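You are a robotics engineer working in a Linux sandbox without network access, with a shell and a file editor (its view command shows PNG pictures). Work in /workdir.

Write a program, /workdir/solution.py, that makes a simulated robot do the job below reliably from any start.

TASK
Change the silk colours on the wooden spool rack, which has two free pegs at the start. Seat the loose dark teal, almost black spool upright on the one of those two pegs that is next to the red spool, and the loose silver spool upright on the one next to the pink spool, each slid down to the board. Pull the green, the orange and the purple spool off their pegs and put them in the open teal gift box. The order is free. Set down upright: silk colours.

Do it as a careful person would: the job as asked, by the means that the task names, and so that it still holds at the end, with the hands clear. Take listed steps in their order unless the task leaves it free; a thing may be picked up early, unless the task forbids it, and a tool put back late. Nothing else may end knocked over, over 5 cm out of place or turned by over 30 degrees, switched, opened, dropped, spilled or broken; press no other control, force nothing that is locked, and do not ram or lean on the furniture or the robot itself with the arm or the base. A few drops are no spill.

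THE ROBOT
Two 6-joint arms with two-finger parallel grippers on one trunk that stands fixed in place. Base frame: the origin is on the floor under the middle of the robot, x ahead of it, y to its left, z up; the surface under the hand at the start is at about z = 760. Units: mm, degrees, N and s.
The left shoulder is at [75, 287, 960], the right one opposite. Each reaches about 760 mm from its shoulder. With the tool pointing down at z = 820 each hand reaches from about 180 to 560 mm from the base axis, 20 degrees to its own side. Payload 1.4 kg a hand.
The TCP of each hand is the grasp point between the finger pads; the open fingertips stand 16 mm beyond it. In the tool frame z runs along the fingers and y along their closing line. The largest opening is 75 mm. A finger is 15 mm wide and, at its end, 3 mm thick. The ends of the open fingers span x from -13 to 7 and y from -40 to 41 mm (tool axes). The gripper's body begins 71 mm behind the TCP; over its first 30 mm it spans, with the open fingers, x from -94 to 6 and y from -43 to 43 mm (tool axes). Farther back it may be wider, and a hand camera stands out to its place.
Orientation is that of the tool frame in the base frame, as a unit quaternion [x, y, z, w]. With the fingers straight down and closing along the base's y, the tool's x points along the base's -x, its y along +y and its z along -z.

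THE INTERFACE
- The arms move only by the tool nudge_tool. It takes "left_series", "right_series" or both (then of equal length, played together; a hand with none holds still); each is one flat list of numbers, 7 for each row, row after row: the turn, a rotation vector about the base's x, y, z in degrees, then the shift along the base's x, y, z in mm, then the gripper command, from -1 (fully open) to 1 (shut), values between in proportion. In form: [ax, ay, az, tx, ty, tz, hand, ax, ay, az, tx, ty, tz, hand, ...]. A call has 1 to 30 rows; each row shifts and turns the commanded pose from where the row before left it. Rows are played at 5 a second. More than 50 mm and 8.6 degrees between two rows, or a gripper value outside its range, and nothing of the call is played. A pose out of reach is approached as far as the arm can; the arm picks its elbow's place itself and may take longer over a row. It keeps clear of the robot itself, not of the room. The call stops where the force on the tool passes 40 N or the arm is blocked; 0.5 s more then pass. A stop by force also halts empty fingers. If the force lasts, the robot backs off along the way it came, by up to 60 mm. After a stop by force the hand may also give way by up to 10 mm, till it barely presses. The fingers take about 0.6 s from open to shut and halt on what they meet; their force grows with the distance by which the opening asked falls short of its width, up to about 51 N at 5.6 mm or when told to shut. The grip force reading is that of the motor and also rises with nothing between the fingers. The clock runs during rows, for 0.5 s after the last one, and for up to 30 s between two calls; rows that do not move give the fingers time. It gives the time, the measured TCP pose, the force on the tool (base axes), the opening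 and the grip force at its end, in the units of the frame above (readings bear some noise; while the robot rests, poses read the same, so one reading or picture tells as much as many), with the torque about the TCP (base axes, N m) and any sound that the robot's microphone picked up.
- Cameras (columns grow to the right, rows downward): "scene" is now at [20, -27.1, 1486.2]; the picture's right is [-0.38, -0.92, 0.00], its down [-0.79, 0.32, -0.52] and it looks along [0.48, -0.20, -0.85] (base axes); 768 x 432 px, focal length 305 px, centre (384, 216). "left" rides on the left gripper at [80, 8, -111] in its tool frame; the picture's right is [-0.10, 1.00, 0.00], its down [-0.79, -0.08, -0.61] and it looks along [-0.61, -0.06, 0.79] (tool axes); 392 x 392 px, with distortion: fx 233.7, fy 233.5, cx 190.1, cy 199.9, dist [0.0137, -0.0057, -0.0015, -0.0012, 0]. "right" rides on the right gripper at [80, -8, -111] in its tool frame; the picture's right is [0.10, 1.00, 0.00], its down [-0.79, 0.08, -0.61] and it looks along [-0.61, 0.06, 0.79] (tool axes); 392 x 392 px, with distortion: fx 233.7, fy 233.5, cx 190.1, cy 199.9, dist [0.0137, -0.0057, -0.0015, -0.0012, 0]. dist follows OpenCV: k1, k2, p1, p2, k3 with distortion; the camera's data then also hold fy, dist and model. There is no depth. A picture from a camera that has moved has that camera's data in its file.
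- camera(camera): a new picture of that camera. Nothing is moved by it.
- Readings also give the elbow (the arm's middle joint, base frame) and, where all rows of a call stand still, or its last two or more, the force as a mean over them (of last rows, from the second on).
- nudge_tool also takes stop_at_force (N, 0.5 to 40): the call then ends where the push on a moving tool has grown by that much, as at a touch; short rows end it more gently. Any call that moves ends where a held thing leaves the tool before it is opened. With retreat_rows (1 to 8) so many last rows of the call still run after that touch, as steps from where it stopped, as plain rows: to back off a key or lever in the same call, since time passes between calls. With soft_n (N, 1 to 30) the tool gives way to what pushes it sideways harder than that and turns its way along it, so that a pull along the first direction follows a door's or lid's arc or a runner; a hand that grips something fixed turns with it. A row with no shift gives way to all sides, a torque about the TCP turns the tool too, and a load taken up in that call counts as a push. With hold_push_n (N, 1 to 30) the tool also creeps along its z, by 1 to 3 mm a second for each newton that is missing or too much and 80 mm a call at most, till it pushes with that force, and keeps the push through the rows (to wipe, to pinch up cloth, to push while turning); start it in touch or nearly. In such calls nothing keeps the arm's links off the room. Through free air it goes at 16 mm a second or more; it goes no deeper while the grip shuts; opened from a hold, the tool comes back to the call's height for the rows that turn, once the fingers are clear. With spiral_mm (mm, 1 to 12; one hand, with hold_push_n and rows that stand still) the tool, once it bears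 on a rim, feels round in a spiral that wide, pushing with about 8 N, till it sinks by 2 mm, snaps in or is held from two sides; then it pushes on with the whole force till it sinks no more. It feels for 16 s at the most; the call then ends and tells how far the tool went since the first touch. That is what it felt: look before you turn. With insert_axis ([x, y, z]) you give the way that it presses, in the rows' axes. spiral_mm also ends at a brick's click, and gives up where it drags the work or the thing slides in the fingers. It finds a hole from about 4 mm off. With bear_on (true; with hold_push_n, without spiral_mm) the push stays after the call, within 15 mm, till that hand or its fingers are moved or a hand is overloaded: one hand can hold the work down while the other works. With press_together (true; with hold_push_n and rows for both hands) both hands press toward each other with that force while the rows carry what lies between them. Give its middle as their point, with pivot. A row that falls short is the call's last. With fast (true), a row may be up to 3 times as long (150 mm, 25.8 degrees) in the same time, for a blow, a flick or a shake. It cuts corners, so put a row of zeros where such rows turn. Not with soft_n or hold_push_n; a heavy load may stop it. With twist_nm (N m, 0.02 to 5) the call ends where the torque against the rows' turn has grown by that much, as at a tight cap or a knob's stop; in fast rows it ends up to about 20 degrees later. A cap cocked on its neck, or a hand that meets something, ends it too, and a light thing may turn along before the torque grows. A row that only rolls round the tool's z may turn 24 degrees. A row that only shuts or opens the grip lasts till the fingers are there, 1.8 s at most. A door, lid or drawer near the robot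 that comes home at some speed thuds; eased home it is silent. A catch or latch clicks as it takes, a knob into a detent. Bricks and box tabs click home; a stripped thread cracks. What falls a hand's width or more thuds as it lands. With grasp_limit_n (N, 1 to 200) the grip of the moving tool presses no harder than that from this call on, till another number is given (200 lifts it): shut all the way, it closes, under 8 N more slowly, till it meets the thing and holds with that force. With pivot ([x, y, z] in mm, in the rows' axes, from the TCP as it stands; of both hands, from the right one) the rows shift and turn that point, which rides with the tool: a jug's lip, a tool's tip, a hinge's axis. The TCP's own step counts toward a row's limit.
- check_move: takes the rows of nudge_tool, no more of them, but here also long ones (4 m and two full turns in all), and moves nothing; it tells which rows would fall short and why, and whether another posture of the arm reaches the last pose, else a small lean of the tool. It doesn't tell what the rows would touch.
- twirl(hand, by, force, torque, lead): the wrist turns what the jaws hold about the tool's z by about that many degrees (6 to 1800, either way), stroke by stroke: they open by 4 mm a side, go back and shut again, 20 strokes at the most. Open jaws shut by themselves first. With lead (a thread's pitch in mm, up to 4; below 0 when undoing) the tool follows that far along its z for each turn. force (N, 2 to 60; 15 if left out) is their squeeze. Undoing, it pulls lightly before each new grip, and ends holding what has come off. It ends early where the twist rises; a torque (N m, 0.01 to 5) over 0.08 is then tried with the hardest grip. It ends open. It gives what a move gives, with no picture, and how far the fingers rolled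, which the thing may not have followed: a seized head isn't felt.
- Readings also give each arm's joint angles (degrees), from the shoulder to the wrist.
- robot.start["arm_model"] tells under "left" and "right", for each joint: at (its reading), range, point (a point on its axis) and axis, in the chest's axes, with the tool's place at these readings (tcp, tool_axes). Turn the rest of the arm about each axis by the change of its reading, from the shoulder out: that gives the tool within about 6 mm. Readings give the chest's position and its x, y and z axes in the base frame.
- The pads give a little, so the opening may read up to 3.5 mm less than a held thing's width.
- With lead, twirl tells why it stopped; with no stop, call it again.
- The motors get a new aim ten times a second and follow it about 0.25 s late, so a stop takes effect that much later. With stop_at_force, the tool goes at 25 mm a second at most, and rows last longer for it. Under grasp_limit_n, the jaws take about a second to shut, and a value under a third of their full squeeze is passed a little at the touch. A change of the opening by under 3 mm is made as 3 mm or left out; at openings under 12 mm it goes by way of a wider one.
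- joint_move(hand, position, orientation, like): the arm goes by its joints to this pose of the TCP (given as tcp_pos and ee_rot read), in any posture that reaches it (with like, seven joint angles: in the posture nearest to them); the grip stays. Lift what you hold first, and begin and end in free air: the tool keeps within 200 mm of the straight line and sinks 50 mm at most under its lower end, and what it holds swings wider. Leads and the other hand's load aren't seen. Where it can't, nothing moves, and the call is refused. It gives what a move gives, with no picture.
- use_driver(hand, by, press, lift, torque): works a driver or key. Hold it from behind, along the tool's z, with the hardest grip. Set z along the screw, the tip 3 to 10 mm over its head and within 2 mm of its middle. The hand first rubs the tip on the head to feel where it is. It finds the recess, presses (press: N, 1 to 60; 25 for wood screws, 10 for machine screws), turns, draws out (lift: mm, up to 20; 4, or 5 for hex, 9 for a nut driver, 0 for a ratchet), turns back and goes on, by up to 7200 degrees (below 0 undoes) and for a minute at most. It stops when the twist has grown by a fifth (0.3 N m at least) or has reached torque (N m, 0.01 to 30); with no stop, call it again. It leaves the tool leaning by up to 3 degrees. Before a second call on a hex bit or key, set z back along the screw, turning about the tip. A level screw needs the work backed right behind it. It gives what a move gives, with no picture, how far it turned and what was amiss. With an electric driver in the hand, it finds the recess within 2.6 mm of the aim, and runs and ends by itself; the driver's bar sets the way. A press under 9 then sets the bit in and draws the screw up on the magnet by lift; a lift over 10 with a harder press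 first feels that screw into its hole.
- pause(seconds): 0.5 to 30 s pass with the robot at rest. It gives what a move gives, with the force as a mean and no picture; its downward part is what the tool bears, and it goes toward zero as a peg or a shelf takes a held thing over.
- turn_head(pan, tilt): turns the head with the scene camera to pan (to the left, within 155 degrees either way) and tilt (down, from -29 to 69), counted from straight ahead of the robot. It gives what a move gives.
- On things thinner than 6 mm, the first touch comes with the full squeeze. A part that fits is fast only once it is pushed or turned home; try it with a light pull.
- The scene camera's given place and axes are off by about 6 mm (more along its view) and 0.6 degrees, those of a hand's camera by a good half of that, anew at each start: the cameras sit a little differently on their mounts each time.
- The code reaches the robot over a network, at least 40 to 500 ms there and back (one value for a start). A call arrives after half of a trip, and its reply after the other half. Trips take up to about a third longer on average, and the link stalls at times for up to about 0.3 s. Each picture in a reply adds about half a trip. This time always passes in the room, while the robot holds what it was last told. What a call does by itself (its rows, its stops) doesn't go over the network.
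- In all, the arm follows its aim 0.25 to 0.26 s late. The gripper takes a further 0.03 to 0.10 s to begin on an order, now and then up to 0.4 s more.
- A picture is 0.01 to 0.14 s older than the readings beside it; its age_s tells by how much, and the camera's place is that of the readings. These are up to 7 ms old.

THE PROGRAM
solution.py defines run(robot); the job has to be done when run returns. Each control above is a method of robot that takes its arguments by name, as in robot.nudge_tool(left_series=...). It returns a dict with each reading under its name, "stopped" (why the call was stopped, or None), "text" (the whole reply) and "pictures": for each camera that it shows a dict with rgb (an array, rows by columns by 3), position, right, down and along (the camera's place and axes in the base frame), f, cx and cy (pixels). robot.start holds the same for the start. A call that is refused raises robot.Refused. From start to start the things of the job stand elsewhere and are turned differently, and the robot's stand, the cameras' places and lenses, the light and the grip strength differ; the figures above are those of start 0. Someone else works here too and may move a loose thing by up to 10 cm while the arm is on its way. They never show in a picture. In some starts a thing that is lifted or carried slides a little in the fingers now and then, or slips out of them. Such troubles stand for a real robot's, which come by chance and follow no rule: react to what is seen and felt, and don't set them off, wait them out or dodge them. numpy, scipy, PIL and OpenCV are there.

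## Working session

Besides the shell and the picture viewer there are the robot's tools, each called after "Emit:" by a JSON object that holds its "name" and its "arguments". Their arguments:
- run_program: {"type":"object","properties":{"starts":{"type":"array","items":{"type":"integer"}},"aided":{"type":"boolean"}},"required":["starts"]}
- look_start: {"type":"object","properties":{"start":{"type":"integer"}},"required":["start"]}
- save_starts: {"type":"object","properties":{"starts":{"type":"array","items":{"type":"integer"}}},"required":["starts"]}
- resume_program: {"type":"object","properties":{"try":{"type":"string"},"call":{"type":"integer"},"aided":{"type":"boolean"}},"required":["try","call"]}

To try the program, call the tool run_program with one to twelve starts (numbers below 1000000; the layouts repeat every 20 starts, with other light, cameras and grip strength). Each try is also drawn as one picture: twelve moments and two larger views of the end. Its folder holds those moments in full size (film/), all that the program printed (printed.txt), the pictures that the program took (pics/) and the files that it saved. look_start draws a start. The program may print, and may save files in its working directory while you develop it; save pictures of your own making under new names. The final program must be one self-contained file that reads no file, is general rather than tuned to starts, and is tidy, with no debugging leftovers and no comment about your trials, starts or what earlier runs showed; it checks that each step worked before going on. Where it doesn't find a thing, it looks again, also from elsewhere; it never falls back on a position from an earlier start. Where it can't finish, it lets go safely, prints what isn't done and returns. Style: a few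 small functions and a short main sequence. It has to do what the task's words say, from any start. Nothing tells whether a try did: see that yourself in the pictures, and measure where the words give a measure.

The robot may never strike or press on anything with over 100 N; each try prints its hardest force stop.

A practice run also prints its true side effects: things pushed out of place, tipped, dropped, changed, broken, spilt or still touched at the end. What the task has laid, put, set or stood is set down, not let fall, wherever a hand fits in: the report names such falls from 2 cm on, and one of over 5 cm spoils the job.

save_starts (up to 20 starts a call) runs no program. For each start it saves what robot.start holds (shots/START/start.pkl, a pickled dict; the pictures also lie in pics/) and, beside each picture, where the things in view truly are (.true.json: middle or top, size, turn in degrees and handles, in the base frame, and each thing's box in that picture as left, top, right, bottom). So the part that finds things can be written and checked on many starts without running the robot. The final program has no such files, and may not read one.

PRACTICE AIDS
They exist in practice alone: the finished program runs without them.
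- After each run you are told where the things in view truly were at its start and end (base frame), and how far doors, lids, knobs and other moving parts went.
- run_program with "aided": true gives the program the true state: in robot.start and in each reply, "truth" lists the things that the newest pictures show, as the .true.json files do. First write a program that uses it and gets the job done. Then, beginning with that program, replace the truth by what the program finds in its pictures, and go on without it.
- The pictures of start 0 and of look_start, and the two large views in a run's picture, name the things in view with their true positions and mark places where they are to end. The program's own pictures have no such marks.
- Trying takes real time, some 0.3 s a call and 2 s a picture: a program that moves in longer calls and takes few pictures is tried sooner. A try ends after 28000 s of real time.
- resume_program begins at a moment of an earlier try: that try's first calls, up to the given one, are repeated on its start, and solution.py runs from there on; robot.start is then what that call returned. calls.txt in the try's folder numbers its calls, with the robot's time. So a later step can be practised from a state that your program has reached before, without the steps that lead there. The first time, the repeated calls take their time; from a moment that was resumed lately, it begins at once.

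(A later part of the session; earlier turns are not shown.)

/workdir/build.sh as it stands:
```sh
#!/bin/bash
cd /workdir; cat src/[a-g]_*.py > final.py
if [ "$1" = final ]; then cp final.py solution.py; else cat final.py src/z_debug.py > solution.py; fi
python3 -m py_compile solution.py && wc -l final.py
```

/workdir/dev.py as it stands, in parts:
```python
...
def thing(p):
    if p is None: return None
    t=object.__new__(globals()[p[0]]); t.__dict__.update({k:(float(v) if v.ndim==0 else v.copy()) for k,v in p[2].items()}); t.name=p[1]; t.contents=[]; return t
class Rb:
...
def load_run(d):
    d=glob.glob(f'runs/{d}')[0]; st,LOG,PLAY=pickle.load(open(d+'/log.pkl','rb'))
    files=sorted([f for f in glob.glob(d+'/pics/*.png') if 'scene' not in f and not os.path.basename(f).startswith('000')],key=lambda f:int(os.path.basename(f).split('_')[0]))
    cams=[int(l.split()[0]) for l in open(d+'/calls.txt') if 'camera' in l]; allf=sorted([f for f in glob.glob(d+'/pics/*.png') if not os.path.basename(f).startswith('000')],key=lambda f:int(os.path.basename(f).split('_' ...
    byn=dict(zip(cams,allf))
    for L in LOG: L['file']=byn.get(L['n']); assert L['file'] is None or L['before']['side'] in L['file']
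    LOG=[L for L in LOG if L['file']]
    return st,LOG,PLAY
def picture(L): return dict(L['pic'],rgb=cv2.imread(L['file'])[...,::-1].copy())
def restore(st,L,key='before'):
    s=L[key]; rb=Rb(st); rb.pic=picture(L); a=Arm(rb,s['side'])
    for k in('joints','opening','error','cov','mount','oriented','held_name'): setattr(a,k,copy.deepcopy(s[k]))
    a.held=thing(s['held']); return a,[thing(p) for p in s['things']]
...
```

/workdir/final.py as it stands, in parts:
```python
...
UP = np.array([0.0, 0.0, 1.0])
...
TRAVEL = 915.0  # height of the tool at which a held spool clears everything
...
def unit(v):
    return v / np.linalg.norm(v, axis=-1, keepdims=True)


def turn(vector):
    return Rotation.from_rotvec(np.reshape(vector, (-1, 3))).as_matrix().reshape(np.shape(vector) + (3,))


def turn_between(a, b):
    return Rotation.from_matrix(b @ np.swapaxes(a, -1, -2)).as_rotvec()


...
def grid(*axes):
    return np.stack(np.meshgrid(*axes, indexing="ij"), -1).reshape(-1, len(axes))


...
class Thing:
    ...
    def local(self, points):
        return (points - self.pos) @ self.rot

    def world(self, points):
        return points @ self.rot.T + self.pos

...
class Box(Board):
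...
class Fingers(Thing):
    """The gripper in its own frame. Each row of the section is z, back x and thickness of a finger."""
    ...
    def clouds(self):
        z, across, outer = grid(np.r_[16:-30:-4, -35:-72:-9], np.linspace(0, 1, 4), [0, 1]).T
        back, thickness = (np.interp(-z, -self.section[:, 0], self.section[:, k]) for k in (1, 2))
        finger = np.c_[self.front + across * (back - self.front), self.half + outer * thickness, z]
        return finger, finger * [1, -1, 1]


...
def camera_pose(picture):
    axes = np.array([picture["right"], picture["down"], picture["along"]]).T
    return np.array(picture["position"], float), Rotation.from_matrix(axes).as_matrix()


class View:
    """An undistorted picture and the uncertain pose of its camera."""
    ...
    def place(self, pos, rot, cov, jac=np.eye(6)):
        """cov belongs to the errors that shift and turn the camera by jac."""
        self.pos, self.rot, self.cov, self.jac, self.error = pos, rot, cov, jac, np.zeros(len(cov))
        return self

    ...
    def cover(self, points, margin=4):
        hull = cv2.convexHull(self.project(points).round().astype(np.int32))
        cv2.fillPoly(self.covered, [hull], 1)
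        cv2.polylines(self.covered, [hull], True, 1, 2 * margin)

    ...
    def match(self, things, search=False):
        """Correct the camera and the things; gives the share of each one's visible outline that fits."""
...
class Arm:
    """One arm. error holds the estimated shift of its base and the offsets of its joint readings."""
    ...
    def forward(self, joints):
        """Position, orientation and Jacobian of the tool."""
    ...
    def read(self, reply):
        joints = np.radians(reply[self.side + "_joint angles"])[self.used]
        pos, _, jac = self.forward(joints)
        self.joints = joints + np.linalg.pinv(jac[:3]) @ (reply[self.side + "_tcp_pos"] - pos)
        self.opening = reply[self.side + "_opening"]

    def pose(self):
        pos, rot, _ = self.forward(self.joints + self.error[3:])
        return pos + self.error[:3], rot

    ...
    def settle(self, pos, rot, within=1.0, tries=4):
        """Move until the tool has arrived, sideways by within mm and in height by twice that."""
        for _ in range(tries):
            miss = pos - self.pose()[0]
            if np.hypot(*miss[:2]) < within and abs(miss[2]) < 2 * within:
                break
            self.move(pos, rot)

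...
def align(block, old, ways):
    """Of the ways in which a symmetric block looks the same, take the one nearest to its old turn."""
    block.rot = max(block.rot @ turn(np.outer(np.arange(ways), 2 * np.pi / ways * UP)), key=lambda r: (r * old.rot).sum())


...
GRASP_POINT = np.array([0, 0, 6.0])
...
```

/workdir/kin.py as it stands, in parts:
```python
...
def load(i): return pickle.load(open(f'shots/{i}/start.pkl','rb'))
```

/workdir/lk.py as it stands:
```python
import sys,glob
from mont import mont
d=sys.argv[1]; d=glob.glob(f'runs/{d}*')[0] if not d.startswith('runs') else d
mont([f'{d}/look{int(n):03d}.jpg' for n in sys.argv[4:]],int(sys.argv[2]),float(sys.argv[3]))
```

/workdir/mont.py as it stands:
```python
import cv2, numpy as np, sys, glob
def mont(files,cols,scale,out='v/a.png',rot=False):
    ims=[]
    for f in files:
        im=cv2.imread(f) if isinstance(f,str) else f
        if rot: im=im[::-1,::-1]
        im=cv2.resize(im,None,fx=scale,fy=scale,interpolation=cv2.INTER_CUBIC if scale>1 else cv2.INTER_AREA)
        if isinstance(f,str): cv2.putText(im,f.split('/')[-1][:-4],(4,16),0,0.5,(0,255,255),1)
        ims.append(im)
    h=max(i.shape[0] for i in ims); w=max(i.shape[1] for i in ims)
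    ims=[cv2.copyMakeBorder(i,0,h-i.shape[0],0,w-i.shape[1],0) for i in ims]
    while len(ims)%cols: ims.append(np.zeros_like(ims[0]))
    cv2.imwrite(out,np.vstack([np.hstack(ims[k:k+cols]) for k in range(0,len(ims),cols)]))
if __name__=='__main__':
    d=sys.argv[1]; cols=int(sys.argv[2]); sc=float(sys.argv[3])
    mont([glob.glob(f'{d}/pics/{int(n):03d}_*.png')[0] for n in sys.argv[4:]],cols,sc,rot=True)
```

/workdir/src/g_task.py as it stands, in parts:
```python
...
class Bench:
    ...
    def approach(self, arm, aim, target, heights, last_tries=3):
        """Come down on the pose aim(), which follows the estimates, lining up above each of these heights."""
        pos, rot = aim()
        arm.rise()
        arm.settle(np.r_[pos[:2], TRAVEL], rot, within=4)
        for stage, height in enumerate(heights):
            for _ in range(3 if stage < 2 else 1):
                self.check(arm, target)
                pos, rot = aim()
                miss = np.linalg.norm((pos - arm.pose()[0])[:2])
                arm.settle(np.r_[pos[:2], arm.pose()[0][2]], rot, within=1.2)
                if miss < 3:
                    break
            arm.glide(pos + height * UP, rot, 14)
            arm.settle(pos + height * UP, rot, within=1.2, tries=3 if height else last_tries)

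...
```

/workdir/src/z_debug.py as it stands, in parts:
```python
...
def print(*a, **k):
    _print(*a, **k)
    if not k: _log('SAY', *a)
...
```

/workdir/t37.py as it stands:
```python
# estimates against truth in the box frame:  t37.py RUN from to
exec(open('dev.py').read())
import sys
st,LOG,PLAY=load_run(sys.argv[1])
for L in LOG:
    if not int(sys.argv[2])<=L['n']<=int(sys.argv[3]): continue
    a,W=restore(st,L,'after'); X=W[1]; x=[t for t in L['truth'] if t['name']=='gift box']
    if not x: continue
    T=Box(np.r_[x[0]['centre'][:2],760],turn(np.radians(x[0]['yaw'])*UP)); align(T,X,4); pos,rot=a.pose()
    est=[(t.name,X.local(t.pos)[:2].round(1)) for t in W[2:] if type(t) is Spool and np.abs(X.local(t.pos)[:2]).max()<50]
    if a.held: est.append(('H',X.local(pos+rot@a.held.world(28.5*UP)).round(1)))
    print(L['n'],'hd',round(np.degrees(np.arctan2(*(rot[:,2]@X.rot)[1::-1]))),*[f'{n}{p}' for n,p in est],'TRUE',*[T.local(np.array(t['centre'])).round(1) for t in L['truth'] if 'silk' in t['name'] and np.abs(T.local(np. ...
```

View /workdir/v/a.png

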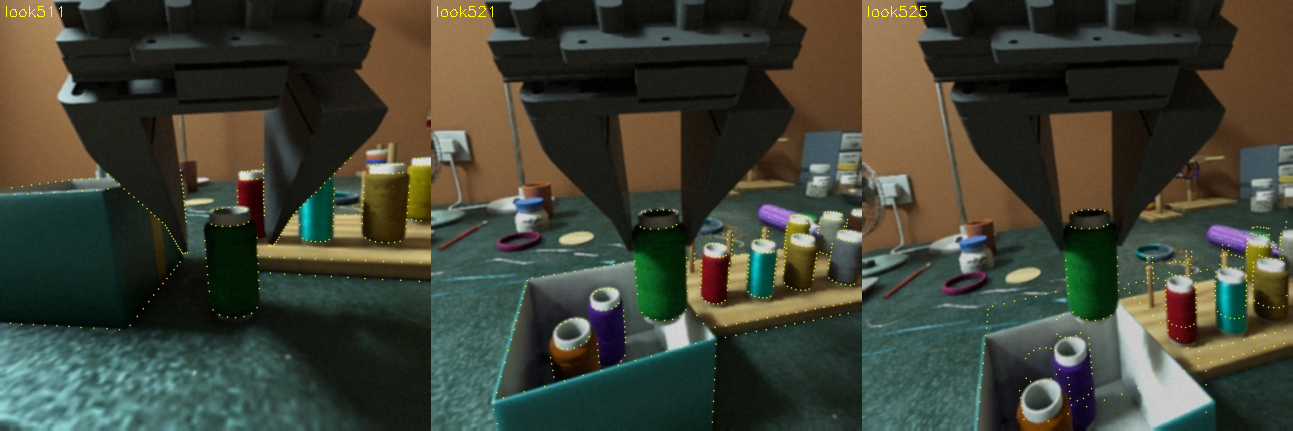

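```bash
cd /workdir && cat > t44.py <<'EOF'
# camera pose by the picture's data against the pose by the last move's readings
exec(open('dev.py').read())
import sys
D=[]
for d in sorted(glob.glob('runs/012_*')+glob.glob('runs/011_*')):
    st,LOG,PLAY=pickle.load(open(d+'/log.pkl','rb')); arms={s:Arm(Rb(st),s) for s in('left','right')}
    for L in LOG:
        a=arms[L['before']['side']]; pos,rot,_=a.forward(L['before']['joints']); p,r=camera_pose(L['pic'])
        D.append((np.linalg.norm(p-pos-rot@a.mount[0]),np.degrees(np.linalg.norm(turn_between(rot@a.mount[1],r))),d[5:],L['n'],np.degrees(L['after']['error'][3:]-L['before']['error'][3:]),L['before']['oriented']))
print(np.percentile([x[0] for x in D],[50,90,99,100]),np.percentile([x[1] for x in D],[50,90,99,100]))
for x in sorted(D,key=lambda x:-x[0])[:8]: print(x)
print()
for x in sorted([x for x in D if x[5]],key=lambda x:-np.abs(x[4]).max())[:14]: print(round(x[0],1),x[2],x[3],x[4])
st,LOG,PLAY=pickle.load(open('runs/012_start72/log.pkl','rb'))
for L in LOG:
    if 500<L['n']<546: print(L['n'],np.degrees(L['after']['joints']),np.degrees(L['after']['error'][3:]),L['after']['error'][:3])
for P in PLAY:
    if 518<P[0]<526: print(P[0],np.degrees(P[4][-1]),np.degrees(P[5]))
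EOF
python3 t44.py; sed -n '519,526p' runs/012_start72/calls.txt | cut -c1-200
```

```text
[0.55 1.   1.48 2.22] [0.1  0.16 0.21 0.4 ]
(np.float64(2.2245128724117325), np.float64(0.3954801169819464), '012_start72', 268, array([-0.02,  0.  , -0.07, -0.25, -0.38, -0.06]), True)
(np.float64(2.12912984200351), np.float64(0.3880654023024335), '012_start72', 305, array([ 0.19,  0.47,  0.01,  1.24,  0.17, -0.21]), True)
(np.float64(1.9582143866982802), np.float64(0.1656487082739628), '012_start71', 291, array([ 0.01, -0.01, -0.06, -0.15, -0.08, -0.11]), True)
(np.float64(1.7567139553593742), np.float64(0.1516917477917865), '012_start71', 287, array([-0.03,  0.  ,  0.08, -0.01, -0.14, -0.  ]), True)
(np.float64(1.752795804432917), np.float64(0.2013018204045044), '012_start71', 296, array([ 0.05, -0.13, -0.03,  0.55,  0.21, -0.14]), True)
(np.float64(1.6887312615786405), np.float64(0.18374229442147605), '012_start71', 283, array([-0.42,  0.09,  0.01,  0.18, -0.16, -0.51]), True)
(np.float64(1.6397160291408297), np.float64(0.1788391928127291), '012_start71', 299, array([-0.01, -0.03, -0.01, -0.01, -0.04,  0.13]), True)
(np.float64(1.6104485802918345), np.float64(0.11705741956476051), '011_start49', 385, array([-0.01,  0.05, -0.02,  0.13, -0.33,  0.1 ]), True)

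0.4 011_start59 248 [-0.15 -0.41  0.22  2.03 -0.94 -0.45]
0.3 012_start73 247 [-0.29 -0.1  -0.16  0.36 -0.01  1.89]
0.6 012_start72 533 [1.88 0.01 0.21 0.22 0.69 1.6 ]
0.4 011_start47 594 [ 0.44  0.24  0.12 -0.35  1.55  1.22]
0.3 012_start72 521 [ 0.08  1.51  0.09  1.55  0.1  -0.08]
0.6 011_start47 551 [ 0.27 -0.15 -0.59  1.52 -0.18 -0.22]
0.5 011_start52 17 [ 1.42  0.38 -1.2   1.03 -0.    1.06]
0.2 011_start59 138 [ 0.03  0.01  0.12  1.4   0.22 -0.44]
0.3 011_start59 268 [ 0.27  0.12 -0.4  -1.39  1.06  0.51]
0.2 011_start44 323 [ 0.01 -0.35 -0.01  0.41 -0.64 -1.38]
0.1 011_start50 149 [-0.07 -0.19 -0.42  1.38 -0.01  0.35]
0.5 012_start72 148 [-0.33  0.24 -0.01 -1.37 -0.05  0.42]
0.3 011_start52 243 [ 0.37  0.19  0.19 -1.34  0.45  0.23]
0.4 012_start72 525 [-0.55 -0.22 -0.26 -1.33  0.11  0.64]
501 [27.73 40.06 82.54  9.94 90.09  0.2 ] [ 0.17  0.7  -1.53  7.29  0.87  1.06] [31.65  2.53 -8.88]
506 [27.51 42.31 84.97  5.68 90.2   0.3 ] [ 0.16  0.42 -1.56  7.68  0.78  1.  ] [32.29  2.21 -8.77]
511 [27.69 44.64 87.4   0.51 90.5   0.3 ] [ 0.03  0.37 -1.58  7.98  0.87  1.15] [32.59  2.13 -8.98]
521 [ 15.49  57.59  39.35  42.83  65.71 -31.71] [ 0.11  1.88 -1.49  9.52  0.97  1.07] [ 27.13   0.67 -11.91]
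525 [ 15.16  56.6   42.49  36.59  65.09 -32.  ] [-0.44  1.66 -1.75  8.19  1.08  1.72] [ 27.41   0.81 -12.01]
531 [38.81 45.59 50.2  54.4  90.    0.1 ] [-1.67  0.76  0.44  4.87  0.42  0.08] [17.57 -2.29  2.42]
533 [ 16.96  54.52  44.77  37.05  73.29 -20.4 ] [0.21 0.77 0.65 5.09 1.11 1.68] [25.4   4.46  0.38]
536 [ 16.03  52.23  49.62  33.51  72.89 -21.1 ] [0.33 0.92 0.45 5.12 1.22 1.81] [26.46  4.69 -0.45]
543 [ 15.9   51.63  53.82  30.11  72.7  -21.2 ] [0.4  0.95 0.14 5.29 1.32 1.92] [27.21  4.64 -1.41]
519 [27.58 36.27 74.69 20.24 90.26  0.15] [27.54 37.34 74.86 20.25 90.49  0.3 ]
520 [ 15.38  57.96  38.76  42.74  65.25 -31.79] [ 15.49  57.59  39.35  42.83  65.71 -31.71]
522 [ 14.94  56.05  42.71  36.39  64.72 -32.03] [ 15.13  58.06  40.59  38.41  65.19 -31.9 ]
523 [ 14.87  54.8   44.54  34.57  64.71 -31.95] [ 14.99  56.05  43.43  35.66  65.09 -31.89]
524 [ 15.18  57.55  42.11  36.79  65.15 -31.9 ] [ 15.16  56.6   42.49  36.59  65.09 -32.  ]
519 853.1 s nudge_tool
520 856.4 s nudge_tool
521 856.5 s camera
522 858.2 s nudge_tool
523 859.2 s nudge_tool
524 860.2 s nudge_tool
525 860.3 s camera
526 866.7 s nudge_tool
```

```bash
cd /workdir && awk -F'[][]' '$2>=275 && $2<=315' runs/012_start66/out.txt | cut -c1-200; python3 t37.py 012_start66 275 315; python3 lk.py 012_start66 3 0.55 $(ls runs/012_start66 | grep look | sed 's/look//;s/.jpg//' | awk '$1>=290 && $1<=312')
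```

```text
[281]   room 4.2
[281] PUT Box [588.4 114.7 763. ] [-20. -25.   3.] -76 t 476.1
[283]   look l [584.4 123.6 915.3] d [-1.3  3.1  2.4] HELD7 Boa8 Box9 Peg8 pin8 red8 tea8 sil8 held [35.9 -0.  36.3] 52.5 op 26.2
[285]   look l [588.6 123.  914.7] d [-0.1  0.8 -0.5] HELD7 Boa8 Box9 Peg7 pin8 red9 tea8 sil8 held [36.  -0.  36.4] 52.5 op 26.2
[288]   look l [588. 123. 890.] d [ 0.1 -0.4 -0.6] HELD7 Boa9 Box9 Peg7 pin7 red9 tea9 sil8 pur4 held [35.9 -0.  36.4] 52.5 op 26.2
[293]   look l [587.7 123.3 856.1] d [0.6 0.5 0.4] Boa9 Box9 Peg7 pin8 red8 tea9 sil8 pur6 ora8 held [35.9 -0.  36.4] 52.5 op 26.2
[299]   look l [585.2 117.8 831.3] d [-3.  -4.5  1. ] Boa7 Box7 pin0 tea9 sil5 held [35.9 -0.  36.4] 52.5 op 26.2
[304]   opening 32.7 -> 33.3 force 0.0 [588.2 124.  813.1]
[310]   look l [591.1 128.  914.3] d [ 1.2  4.  -1.8] Boa8 Box9 Peg7 Peg9 pin8 red9 tea9 sil8 pur9 gre1 
[310] SAY Starting afresh, since the spool is not where it should be
[313] SURVEY board [ 496.3 -127.6  760. ] box [592.6 154.1 760. ] {'green': [590.0, 124.0], 'silver': [456.0, -123.0], 'teal': [524.0, -53.0], 'purple': [625.0, 150.0], 'orange': [601.0, 175.0]} 12 {'
[315] SURVEY board [ 496.3 -127.6  760. ] box [592.9 153.8 760. ] {'green': [591.0, 124.0], 'silver': [456.0, -123.0], 'teal': [524.0, -54.0], 'purple': [626.0, 150.0], 'orange': [601.0, 175.0]} 12 {'
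[315] SAY All five spools are in their places.
[315] END clock 531.3 cpu 96.49935677799999
283 hd -107 pur[ 25.9 -20.5] ora[18.5 13.7] H[-23.2 -22.1 133.2] TRUE [ 25.2 -20.3  31. ] [-25.4 -28.  133. ] [18.3 13.7 31. ] [597.0, 156.0]
285 hd -107 pur[ 25.8 -20.5] ora[18.5 13.7] H[-19.8 -25.  132.5] TRUE [ 25.2 -20.3  31. ] [-22. -30. 133.] [18.3 13.7 31. ] [597.0, 156.0]
288 hd -106 pur[ 25.8 -19.8] ora[18.1 13.6] H[-20.  -25.3 107.9] TRUE [ 25.2 -20.3  31. ] [-22. -30. 108.] [18.3 13.7 31. ] [597.0, 156.0]
293 hd -106 pur[ 25.8 -19.8] ora[18.1 13.5] H[-19.7 -24.2  73.9] TRUE [ 25.2 -20.3  31. ] [-21.5 -29.2  74. ] [18.3 13.7 31. ] [597.0, 156.0]
299 hd -107 pur[ 25.8 -19.8] ora[18.1 13.5] H[-24.7 -28.7  49.3] TRUE [ 25.2 -20.3  31. ] [-21.1 -30.5  48. ] [18.3 13.7 31. ] [597.0, 156.0]
310 hd -105 pur[ 25.8 -20.3] ora[18.1 13.5] gre[-17.7 -24.3] TRUE [ 25.7 -19.5  31. ] [-14.6 -27.3  31. ] [18.8 14.6 31. ] [597.0, 155.0]
```

View /workdir/v/a.png

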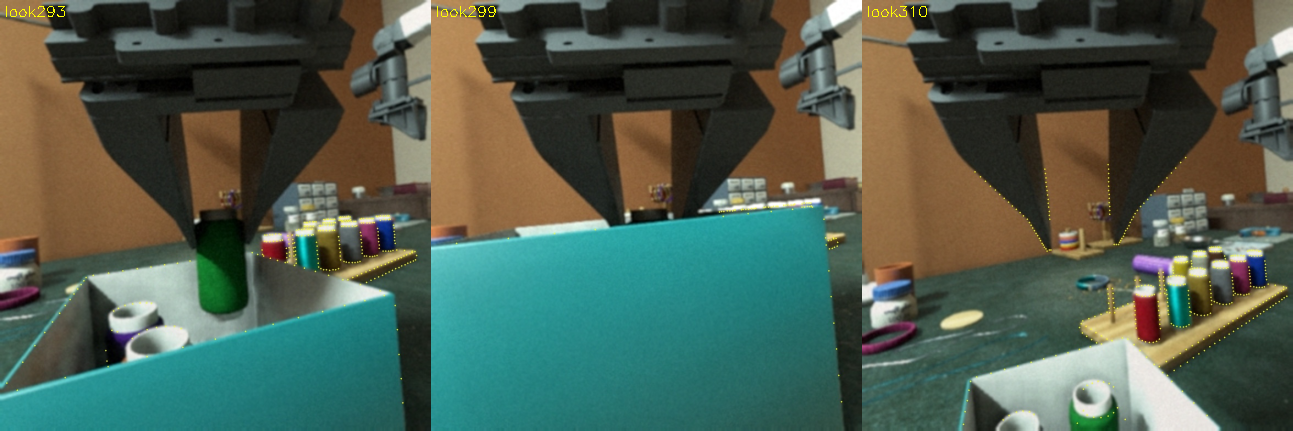

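```bash
cd /workdir && cat > t45.py <<'EOF'
# error of the held spool's place in the box frame before and after each look, by height
exec(open('dev.py').read())
import sys,collections
E=collections.defaultdict(list)
for d in sorted(sum([glob.glob('runs/'+p) for p in sys.argv[1:]],[])):
    st,LOG,PLAY=pickle.load(open(d+'/log.pkl','rb')); arms={s:Arm(Rb(st),s) for s in('left','right')}
    for L in LOG:
        if not L['before']['held'] or not L['truth']: continue
        x=[t for t in L['truth'] if t['name']=='gift box']
        if not x: continue
        es=[]
        for key in('before','after'):
            s=L[key]; a=arms[s['side']]; a.joints,a.error=s['joints'],s['error']; H=thing(s['held']); X=thing(s['things'][1])
            T=Box(np.r_[x[0]['centre'][:2],760],turn(np.radians(x[0]['yaw'])*UP)); align(T,X,4); pos,rot=a.pose()
            e=X.local(pos+rot@H.world(28.5*UP))
            c=[T.local(np.array(t['centre'])) for t in L['truth'] if 'silk' in t['name'] and t['centre'][2]>796]
            if np.abs(e[:2]).max()>45 or not c: break
            t=min(c,key=lambda t:np.linalg.norm(t-e)); hd=unit((rot[:,2]@X.rot)*[1,1,0])
            if np.linalg.norm(t-e)>25: break
            es.append([(e-t)@hd,(e-t)@np.cross(UP,hd),(e-t)[2]])
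        if len(es)==2: E[int(np.digitize(t[2],[60,90,120]))].append((es,d[5:],L['n']))
for k in sorted(E):
    e=np.array([x[0] for x in E[k]]); print(k,len(e),'rms before',np.sqrt((e[:,0]**2).mean(0)),'after',np.sqrt((e[:,1]**2).mean(0)),'mean',e[:,1].mean(0))
    for x in sorted(E[k],key=lambda x:-np.linalg.norm(x[0][1][:2]))[:4]: print('    ',x[1],x[2],np.round(x[0],1).tolist())
EOF
python3 t45.py '012_*' '011_*'; cat t38.py
```

```text
0 66 rms before [2.17 1.13 0.97] after [1.81 0.77 0.62] mean [-0.97 -0.06 -0.13]
     012_start66 299 [[-5.2, -0.1, 0.2], [-0.7, -4.0, 1.3]]
     011_start59 372 [[-3.3, -0.6, 0.3], [-3.5, 0.7, 0.1]]
     011_start42 358 [[-3.2, -1.3, 0.2], [-3.4, -0.4, -0.1]]
     011_start40 238 [[-3.2, -0.8, 0.8], [-3.4, 0.1, 0.6]]
1 69 rms before [2.3  1.13 1.28] after [2.13 0.51 0.67] mean [-1.19  0.03 -0.14]
     012_start66 293 [[-4.4, -0.7, -0.5], [-5.2, 0.3, -0.1]]
     011_start42 269 [[-5.6, -1.0, 1.2], [-5.0, 0.3, 0.8]]
     011_start59 369 [[-4.1, -0.1, -0.3], [-4.6, 0.8, -0.3]]
     011_start43 361 [[-5.3, 1.0, -0.0], [-4.4, -0.6, 0.1]]
2 74 rms before [2.53 1.79 2.58] after [2.3  0.56 0.82] mean [-1.31  0.02 -0.17]
     011_start43 355 [[-4.6, -1.7, 0.4], [-5.3, 0.2, 0.6]]
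     012_start66 288 [[-6.0, 0.2, 0.4], [-5.1, 0.5, -0.1]]
     011_start42 260 [[-5.1, -1.2, 0.9], [-5.1, 0.5, 1.1]]
     011_start43 327 [[-3.8, -0.2, 0.3], [-4.7, 0.3, 0.2]]
3 128 rms before [2.64 2.7  2.62] after [2.44 0.7  1.62] mean [-1.3   0.03 -0.21]
     012_start72 525 [[-6.4, -7.4, -20.0], [-6.8, 2.0, -13.6]]
     012_start66 283 [[-3.9, 3.5, -1.8], [-6.3, 0.4, 0.2]]
     011_start43 348 [[-4.6, -1.6, 1.9], [-5.6, -0.2, 1.1]]
     012_start66 285 [[-4.8, 0.5, 0.1], [-5.5, 0.7, -0.5]]
# per-grasp error of the held spool (true - estimate; radial, lateral, z), from logs
exec(open('dev.py').read())
import sys
def frame(W,L,base,last):
    for t in L['truth'] or []:
        if t['name'] in('gift box','spool rack'): last[t['name']]=t
    X=W[1] if base=='gift box' else W[0]; x=last[base]; T=Box(np.r_[x['centre'][:2],760],turn(np.radians(x['yaw'])*UP)); align(T,X,4 if base=='gift box' else 2)
    return lambda p:X.world(T.local(np.array(p)))
def grasps(run):
    st,LOG,PLAY=load_run(run); last={}; out=[]; cur=None; s=int(run.split('start')[1])
    for t in kin.truth(s%20): last[t['name']]=t
    for k,L in enumerate(LOG):
        a,W=restore(st,L,'after'); pos,rot=a.pose(); hd=unit(np.cross(rot[:,1],UP)); F=np.array([hd,np.cross(UP,hd),UP]); frame(W,L,'spool rack',last)
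        if not a.held:
            if cur and cur['side']==a.side: cur=None
            continue
        if cur is None:
            P=LOG[k-1]; a0,W0=restore(st,P,'after'); sp=[t for t in W0 if t.name==a.held_name[:3]]; e0=np.full(3,np.nan)
            if sp:
                T=frame(W0,P,'spool rack',last); p0,r0=a0.pose(); h0=unit(np.cross(r0[:,1],UP)); e=[T(t['centre'])-sp[0].world(28.5*UP) for t in P['truth'] if 'silk' in t['name']]; e0=np.array([h0,np.cross(UP,h0),UP])@min(e,key=np.linalg.norm)
            cur=dict(run=s,side=a.side,name=a.held_name,tilt=np.degrees(np.arccos(-a.held.rot[2,2])),e0=e0,errs=[],looks=[],src='rack' if sp and sp[0].pos[2]>770 else 'tabl',r=a.held.radius,op=a.opening); out.append(cur)
        c=pos+rot@a.held.world(28.5*UP); base='gift box' if np.linalg.norm((c-W[1].pos)[:2])<60 else 'spool rack'
        T=frame(W,L,base,last); e=min([T(t['centre'])-c for t in L['truth'] if 'silk' in t['name']],key=np.linalg.norm); cur['errs'].append(F@e); cur['looks'].append(L); cur['base']=base[:4]
    return st,out
if __name__=='__main__':
    A=[]
    for d in sorted(glob.glob('runs/'+sys.argv[1])):
        for g in grasps(d[5:])[1]:
            e=np.median(g['errs'],0); A.append((g,e))
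    for key in sorted({(g['src'],g['base'],g['name'] in GIFTS) for g,e in A}):
        S=[(g,e) for g,e in A if (g['src'],g['base'],g['name'] in GIFTS)==key]; E=np.array([e for g,e in S]); E0=np.array([g['e0'] for g,e in S])
        print(key,len(S),'held',E.mean(0),'+-',E.std(0),'at take',np.nanmean(E0,0),'+-',np.nanstd(E0,0))
        print('   ',' '.join(f"{g['run']}{g['name'][0]}{g['tilt']:.0f}:{e[0]:.1f}({g['e0'][0]:.1f})" for g,e in S))
```

```bash
cd /workdir && cat > t46.py <<'EOF'
# refit of the held spool with more freedom
exec(open('dev.py').read())
import sys,collections
R=[]
for d in sorted(sum([glob.glob('runs/'+p) for p in sys.argv[1:]],[])):
    st,LOG,PLAY=load_run(d[5:])
    for L in LOG:
        if not L['before']['held'] or not L['truth']: continue
        x=[t for t in L['truth'] if t['name']=='gift box']
        if not x: continue
        a,W=restore(st,L,'after'); X=W[1]; pos,rot=a.pose()
        if pos[2]<870: continue
        T=Box(np.r_[x[0]['centre'][:2],760],turn(np.radians(x[0]['yaw'])*UP)); align(T,X,4)
        e=X.local(pos+rot@a.held.world(28.5*UP)); c=[t for t in L['truth'] if 'silk' in t['name'] and t['centre'][2]>796]
        if np.abs(e[:2]).max()>45 or not c: continue
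        tt=min(c,key=lambda t:np.linalg.norm(T.local(np.array(t['centre']))-e)); t=T.local(np.array(tt['centre']))
        if np.linalg.norm(t-e)>12: continue
        true=(X.world(t)-pos)@rot   # true middle in the tool frame
        R.append(dict(run=d[5:],n=L['n'],true=true,held=a.held,mount=a.mount,opening=a.opening,pic=picture(L),name=a.held_name,tt=tt,side=a.side))
pickle.dump([dict(r,held=('Spool','H',{k:np.array(v) for k,v in vars(r['held']).items() if k not in('contents','name')})) for r in R],open('/tmp/held.pkl','wb'))
print(len(R)); print([ (r['run'],r['tt']) for r in R if r['run']=='012_start66'][-2:])
EOF
python3 t46.py '012_*' '011_*'
cat > t47.py <<'EOF'
exec(open('dev.py').read())
import sys
R=pickle.load(open('/tmp/held.pkl','rb'))
def fit(r,radial,pitch,rad):
    H=thing(r['held']); view=View(r['pic']).place(*r['mount'])
    for cloud in (*Fingers(r['opening']).clouds(), grid([-80, 8], [-70, 70], [-71, -95])): view.cover(cloud)
    ways=np.array([np.r_[3*H.rot[:,2],0,0,0,0],np.r_[radial*H.rot[:,0],0,0,0,0],np.r_[pitch*np.cross(H.rot[:,1],H.pos-GRASP_POINT),pitch*H.rot[:,1],0],np.r_[0,0,0,0,0,0,rad]])
    H.cov=ways.T@ways; r0=H.rot
    f=view.place(*r['mount'][:2],np.zeros((6,6))).match([H],search=False)
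    return (r['true']-H.world(28.5*UP))@r0,f.get(H,0),np.degrees(turn_between(r0,H.rot))[1],view,H
if __name__=='__main__':
  for p in [(0,0,0),(3,0,0),(0,.06,0),(3,.06,0),(3,.06,.3),(3,0,.3),(1.5,.04,.3)]:
    o=[fit(r,*p) for r in R]; E=np.array([x[0] for x in o]); print(p,'mean',E.mean(0),'sd',E.std(0),'max',np.abs(E[:,0]).max().round(1),'fit',np.mean([x[1] for x in o]).round(2),'pitch',np.mean([x[2] for x in o]).round(1),np.std([x[2] for x in o]).round(1))
EOF
OMP_NUM_THREADS=1 python3 t47.py
```

```text
201
[('012_start66', {'name': 'silk thread spool', 'centre': [593.0, 119.0, 893.0], 'size': [27.0, 27.0, 57.0], 'yaw': 105.0, 'tilt': 1, 'foot_top_z': [864.0, 922.0]}), ('012_start66', {'name': 'silk thread spool', 'centre': [593.0, 119.0, 868.0], 'size': [27.0, 27.0, 57.0], 'yaw': 105.0, 'tilt': 2, 'foot_top_z': [839.0, 897.0]})]
(0, 0, 0) mean [ 1.27 -0.02  0.13] sd [1.97 0.64 0.99] max 6.3 fit 0.91 pitch -0.0 0.0
(3, 0, 0) mean [ 1.09 -0.02  0.1 ] sd [1.55 0.64 0.91] max 4.3 fit 0.95 pitch -0.0 0.0
(0, 0.06, 0) mean [ 1.13 -0.02  0.11] sd [1.79 0.64 1.01] max 5.3 fit 0.93 pitch -0.5 1.2
(3, 0.06, 0) mean [ 1.22 -0.02  0.06] sd [1.58 0.64 0.91] max 4.6 fit 0.96 pitch -0.6 1.1
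(3, 0.06, 0.3) mean [ 1.18 -0.02  0.06] sd [1.65 0.64 0.92] max 4.7 fit 0.96 pitch -0.6 1.1
(3, 0, 0.3) mean [ 1.05 -0.02  0.11] sd [1.61 0.64 0.92] max 4.8 fit 0.95 pitch -0.0 0.0
(1.5, 0.04, 0.3) mean [ 1.17 -0.02  0.07] sd [1.61 0.64 0.92] max 4.7 fit 0.96 pitch -0.5 1.0
```

```bash
cd /workdir && cat > t48.py <<'EOF'
import sys; sys.argv=sys.argv[:1]
exec(open('t47.py').read().split("if __name__")[0])
o0=[fit(r,0,0,0) for r in R]; o1=[fit(r,2,0,0) for r in R]
import collections
G=collections.defaultdict(list)
for r,a,b in zip(R,o0,o1): G[(r['run'],r['name'])].append((a[0][0],b[0][0],a[1],b[1],np.degrees(np.arccos(-a[4].rot[2,2])),r['tt'].get('tilt',0)))
for k,v in G.items(): print(k[0][-2:]+k[1][0],*np.mean(v,0).round(1),end=' | ')
for b in('011','012'):
    V=np.array([np.mean(v,0) for k,v in G.items() if k[0].startswith(b)]); print('\n',b,V.mean(0),V.std(0))
EOF
OMP_NUM_THREADS=1 python3 t48.py
```

```text
40p 2.7 2.3 1.0 1.0 49.4 1.3 | 40o 3.9 2.7 0.9 1.0 44.7 0.5 | 40g 2.8 2.8 1.0 0.9 44.9 1.0 | 42p 4.0 2.2 0.9 1.0 48.7 1.0 | 42o 4.5 1.8 0.8 1.0 53.0 1.0 | 42g 4.0 1.8 0.7 1.0 49.4 1.0 | 43p 3.1 2.8 1.0 1.0 49.0 1.0 | 43o 3.4 2.6 0.9 1.0 49.1 0.0 | 43g 5.0 3.5 0.8 1.0 53.0 1.0 | 44p 0.8 0.4 0.9 0.9 48.8 0.7 | 44o 2.4 1.2 0.9 0.9 49.0 1.0 | 44g 1.9 1.8 0.9 0.9 53.6 0.0 | 47p 2.6 2.8 1.0 1.0 44.7 0.0 | 47o 3.3 1.3 0.8 1.0 45.2 0.0 | 47g 2.1 2.8 1.0 1.0 36.8 0.3 | 49p 1.2 2.1 1.0 1.0 49.8 0.3 | 49o 2.1 2.2 1.0 1.0 45.3 0.3 | 49g 1.0 1.3 0.9 1.0 45.2 0.0 | 50p 2.8 2.5 1.0 1.0 49.0 1.0 | 50o 1.1 1.2 1.0 1.0 48.7 0.0 | 50g 2.2 3.0 1.0 1.0 40.9 0.0 | 52p 3.9 3.3 1.0 1.0 57.4 0.7 | 52o 1.2 1.0 0.9 0.9 49.1 1.0 | 52g 2.4 2.4 0.9 0.9 45.0 1.0 | 57p 4.2 3.0 1.0 1.0 49.1 0.7 | 57o 3.3 2.5 0.9 0.9 52.8 1.0 | 57g 3.4 3.6 1.0 1.0 52.9 1.0 | 59p 1.0 0.6 0.8 0.8 49.3 2.2 | 59o 4.0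 1.5 0.8 1.0 48.9 0.3 | 59g 3.5 2.7 1.0 1.0 53.2 0.3 | 61p 1.8 0.3 0.9 1.0 37.0 0.5 | 61o 0.5 0.0 1.0 1.0 36.9 0.0 | 61g -0.2 0.6 1.0 0.9 40.8 0.8 | 65p -3.3 -2.8 1.0 1.0 48.9 1.3 | 65o -1.3 -1.8 0.9 0.9 48.4 1.0 | 65g -0.9 1.0 0.8 1.0 49.4 1.0 | 66p 0.3 -0.6 1.0 1.0 53.6 0.3 | 66o -0.4 -4.1 0.8 0.9 53.0 1.0 | 66g 5.6 2.7 0.7 1.0 52.5 1.3 | 68p 1.3 2.2 0.9 0.9 49.0 1.0 | 68o 0.2 0.4 1.0 1.0 36.6 1.0 | 68g 0.0 -0.1 0.8 0.9 40.7 2.0 | 71p 0.6 1.4 1.0 1.0 48.4 0.7 | 71o -0.3 0.6 1.0 1.0 45.2 0.0 | 71g -1.0 -1.7 1.0 1.0 48.9 0.0 | 72p -1.1 -0.3 1.0 1.0 45.0 0.8 | 72o -0.6 0.7 0.9 1.0 45.5 0.0 | 72g -0.8 -0.6 0.9 0.9 40.9 2.8 | 73p 0.2 1.1 1.0 1.0 49.3 0.7 | 73o 1.5 2.1 0.9 0.9 48.6 0.7 | 73g -0.3 0.5 0.8 0.8 53.0 1.0 | 74p -0.8 0.5 0.8 0.8 44.6 1.7 | 74o -1.3 -0.9 0.9 0.9 44.8 0.7 | 74g -0.4 -0.2 1.0 1.0 41.2 0.0 | 75p -0.1 0.8 1.0 1.0 48.9 0.7 | 75o 1.1 1.6 1.0 1.0 45.1 0.8 | 75g -0.5 0.4 1.0 1.0 40.7 1.0 | 76p 0.3 2.0 1.0 1.0 53.1 0.0 | 76o -0.3 -1.2 0.9 1.0 49.2 0.5 | 76g -0.2 -0.0 0.9 0.9 53.0 1.0 | 78p 0.6 2.3 0.6 0.6 48.8 3.0 | 78o -0.2 -0.2 0.8 0.8 49.5 2.0 | 78g -0.1 0.1 1.0 1.0 52.8 0.6 | 79p -0.6 -0.2 1.0 1.0 49.2 1.0 | 79o 2.1 -0.1 0.8 1.0 52.8 0.8 | 79g 1.6 0.5 0.9 1.0 53.1 1.0 | 
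 011 [ 2.79  2.18  0.92  0.95 48.53  0.66] [1.13 0.83 0.08 0.05 4.05 0.52]

 012 [ 0.09  0.19  0.91  0.94 47.17  0.9 ] [1.38 1.38 0.1  0.08 4.98 0.69]
```

```bash
cd /workdir && awk -F'[][]' '$2>=66 && $2<=90' runs/012_start76/out.txt | cut -c1-200; python3 lk.py 012_start76 3 0.55 $(ls runs/012_start76 | grep look | sed 's/look//;s/.jpg//' | awk '$1>=70 && $1<=84' | head -3)
```

```text
[70]   look r [531.7 -46.4 913.3] d [-1.2 -0.1 -0.9] Boa9 Box9 pur9 ora9 gre9 red9 tea9 
[70] TAKE right silver 13 39 [355.8 -63.2 760. ] t 111.4
[71]   opening 41.1 -> 40.8 force 0.0 [532.1 -46.1 915.3]
[73]   look r [353.7 -66.7 916.3] d [-0.5 -2.   1.4] Boa9 Box7 Peg8 pur9 ora9 gre9 pin9 sil3 tea7 
[73] SAY Starting afresh, since the spool is not where it should be
[76] SURVEY board [ 507.2 -117.2  760. ] box [644.7 149.  760. ] {'purple': [547.0, -123.0], 'orange': [578.0, -89.0], 'green': [616.0, -54.0], 'teal': [535.0, -44.0], 'silver': [358.0, -55.0]} 12 {'r
[76] TAKE right silver 13 39 [358.2 -54.8 760. ] t 124.0
[78]   look r [ 391.1 -165.   946.9] d [-2.5 -1.5  0.5] Boa6 Box9 Peg8 pur9 ora8 gre9 pin9 tea8 sil9 
[79]   opening 43.0 -> 43.8 force 0.1 [ 394.  -164.1  947.7]
[81]   look r [358.2 -54.3 912. ] d [-0.3  0.1 -1. ] Boa9 Box7 Peg8 pur9 ora8 gre9 pin9 tea9 sil8 
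[86]   look r [358.5 -53.7 856.2] d [ 0.3  1.3 -0.7] Boa9 Box9 Peg8 pur9 ora9 gre9 pin9 sil9 
```

View /workdir/v/a.png

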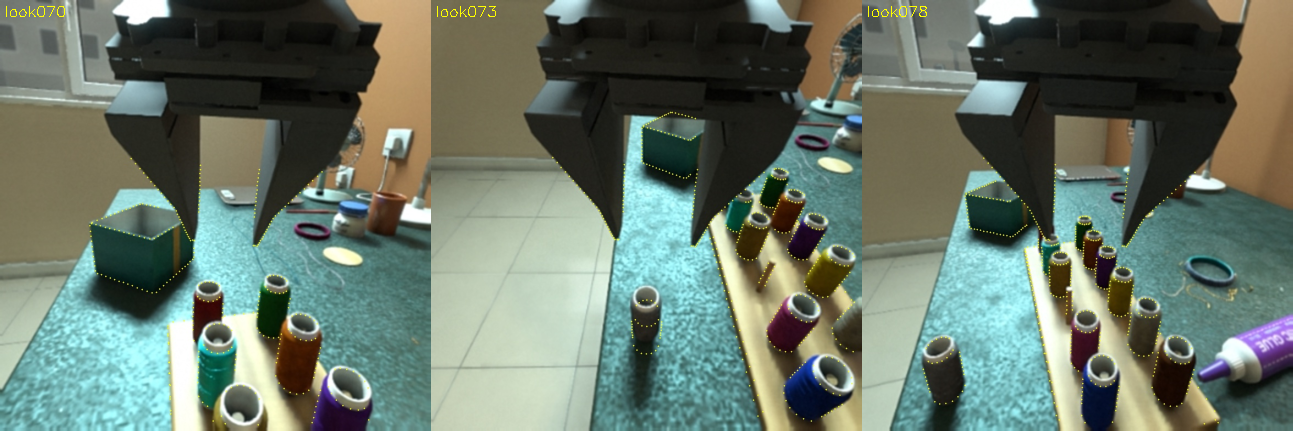

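```bash
cd /workdir && python3 - <<'EOF'
import re
p='src/g_task.py'; s=open(p).read()
s=s.replace("arm.settle(np.r_[pos[:2], arm.pose()[0][2]], rot, within=1.2)","arm.settle(np.r_[pos[:2], min(arm.pose()[0][2], TRAVEL)], rot, within=1.2)")
open(p,'w').write(s)
EOF
./build.sh && OMP_NUM_THREADS=1 python3 mock.py 12 5
```

```text
1043 final.py
12 te:R41(9)>Peg(3.8) si:R21(10)>Peg(6.5) SL[-108   84]r2.2t69 pu:R33(6)>Boa[ -60 -130] pu:L49(10)>Box(3.0) or:R49(8)>Boa[ -90 -130] or:L49(10)>Box(2.0) gr:R61(4)>Boa[ -90 -130] gr:L45(10)>Box(4.6) SL[ 94 -73]r5.4t65 | OK;  120
5 te:R21(7)>Peg(8.0) si:R13(8)>Peg(7.3) pu:L49(7)>Box(1.9) or:L49(6)>Box(2.0) gr:L49(6)>Box(2.9) | OK;  74
```

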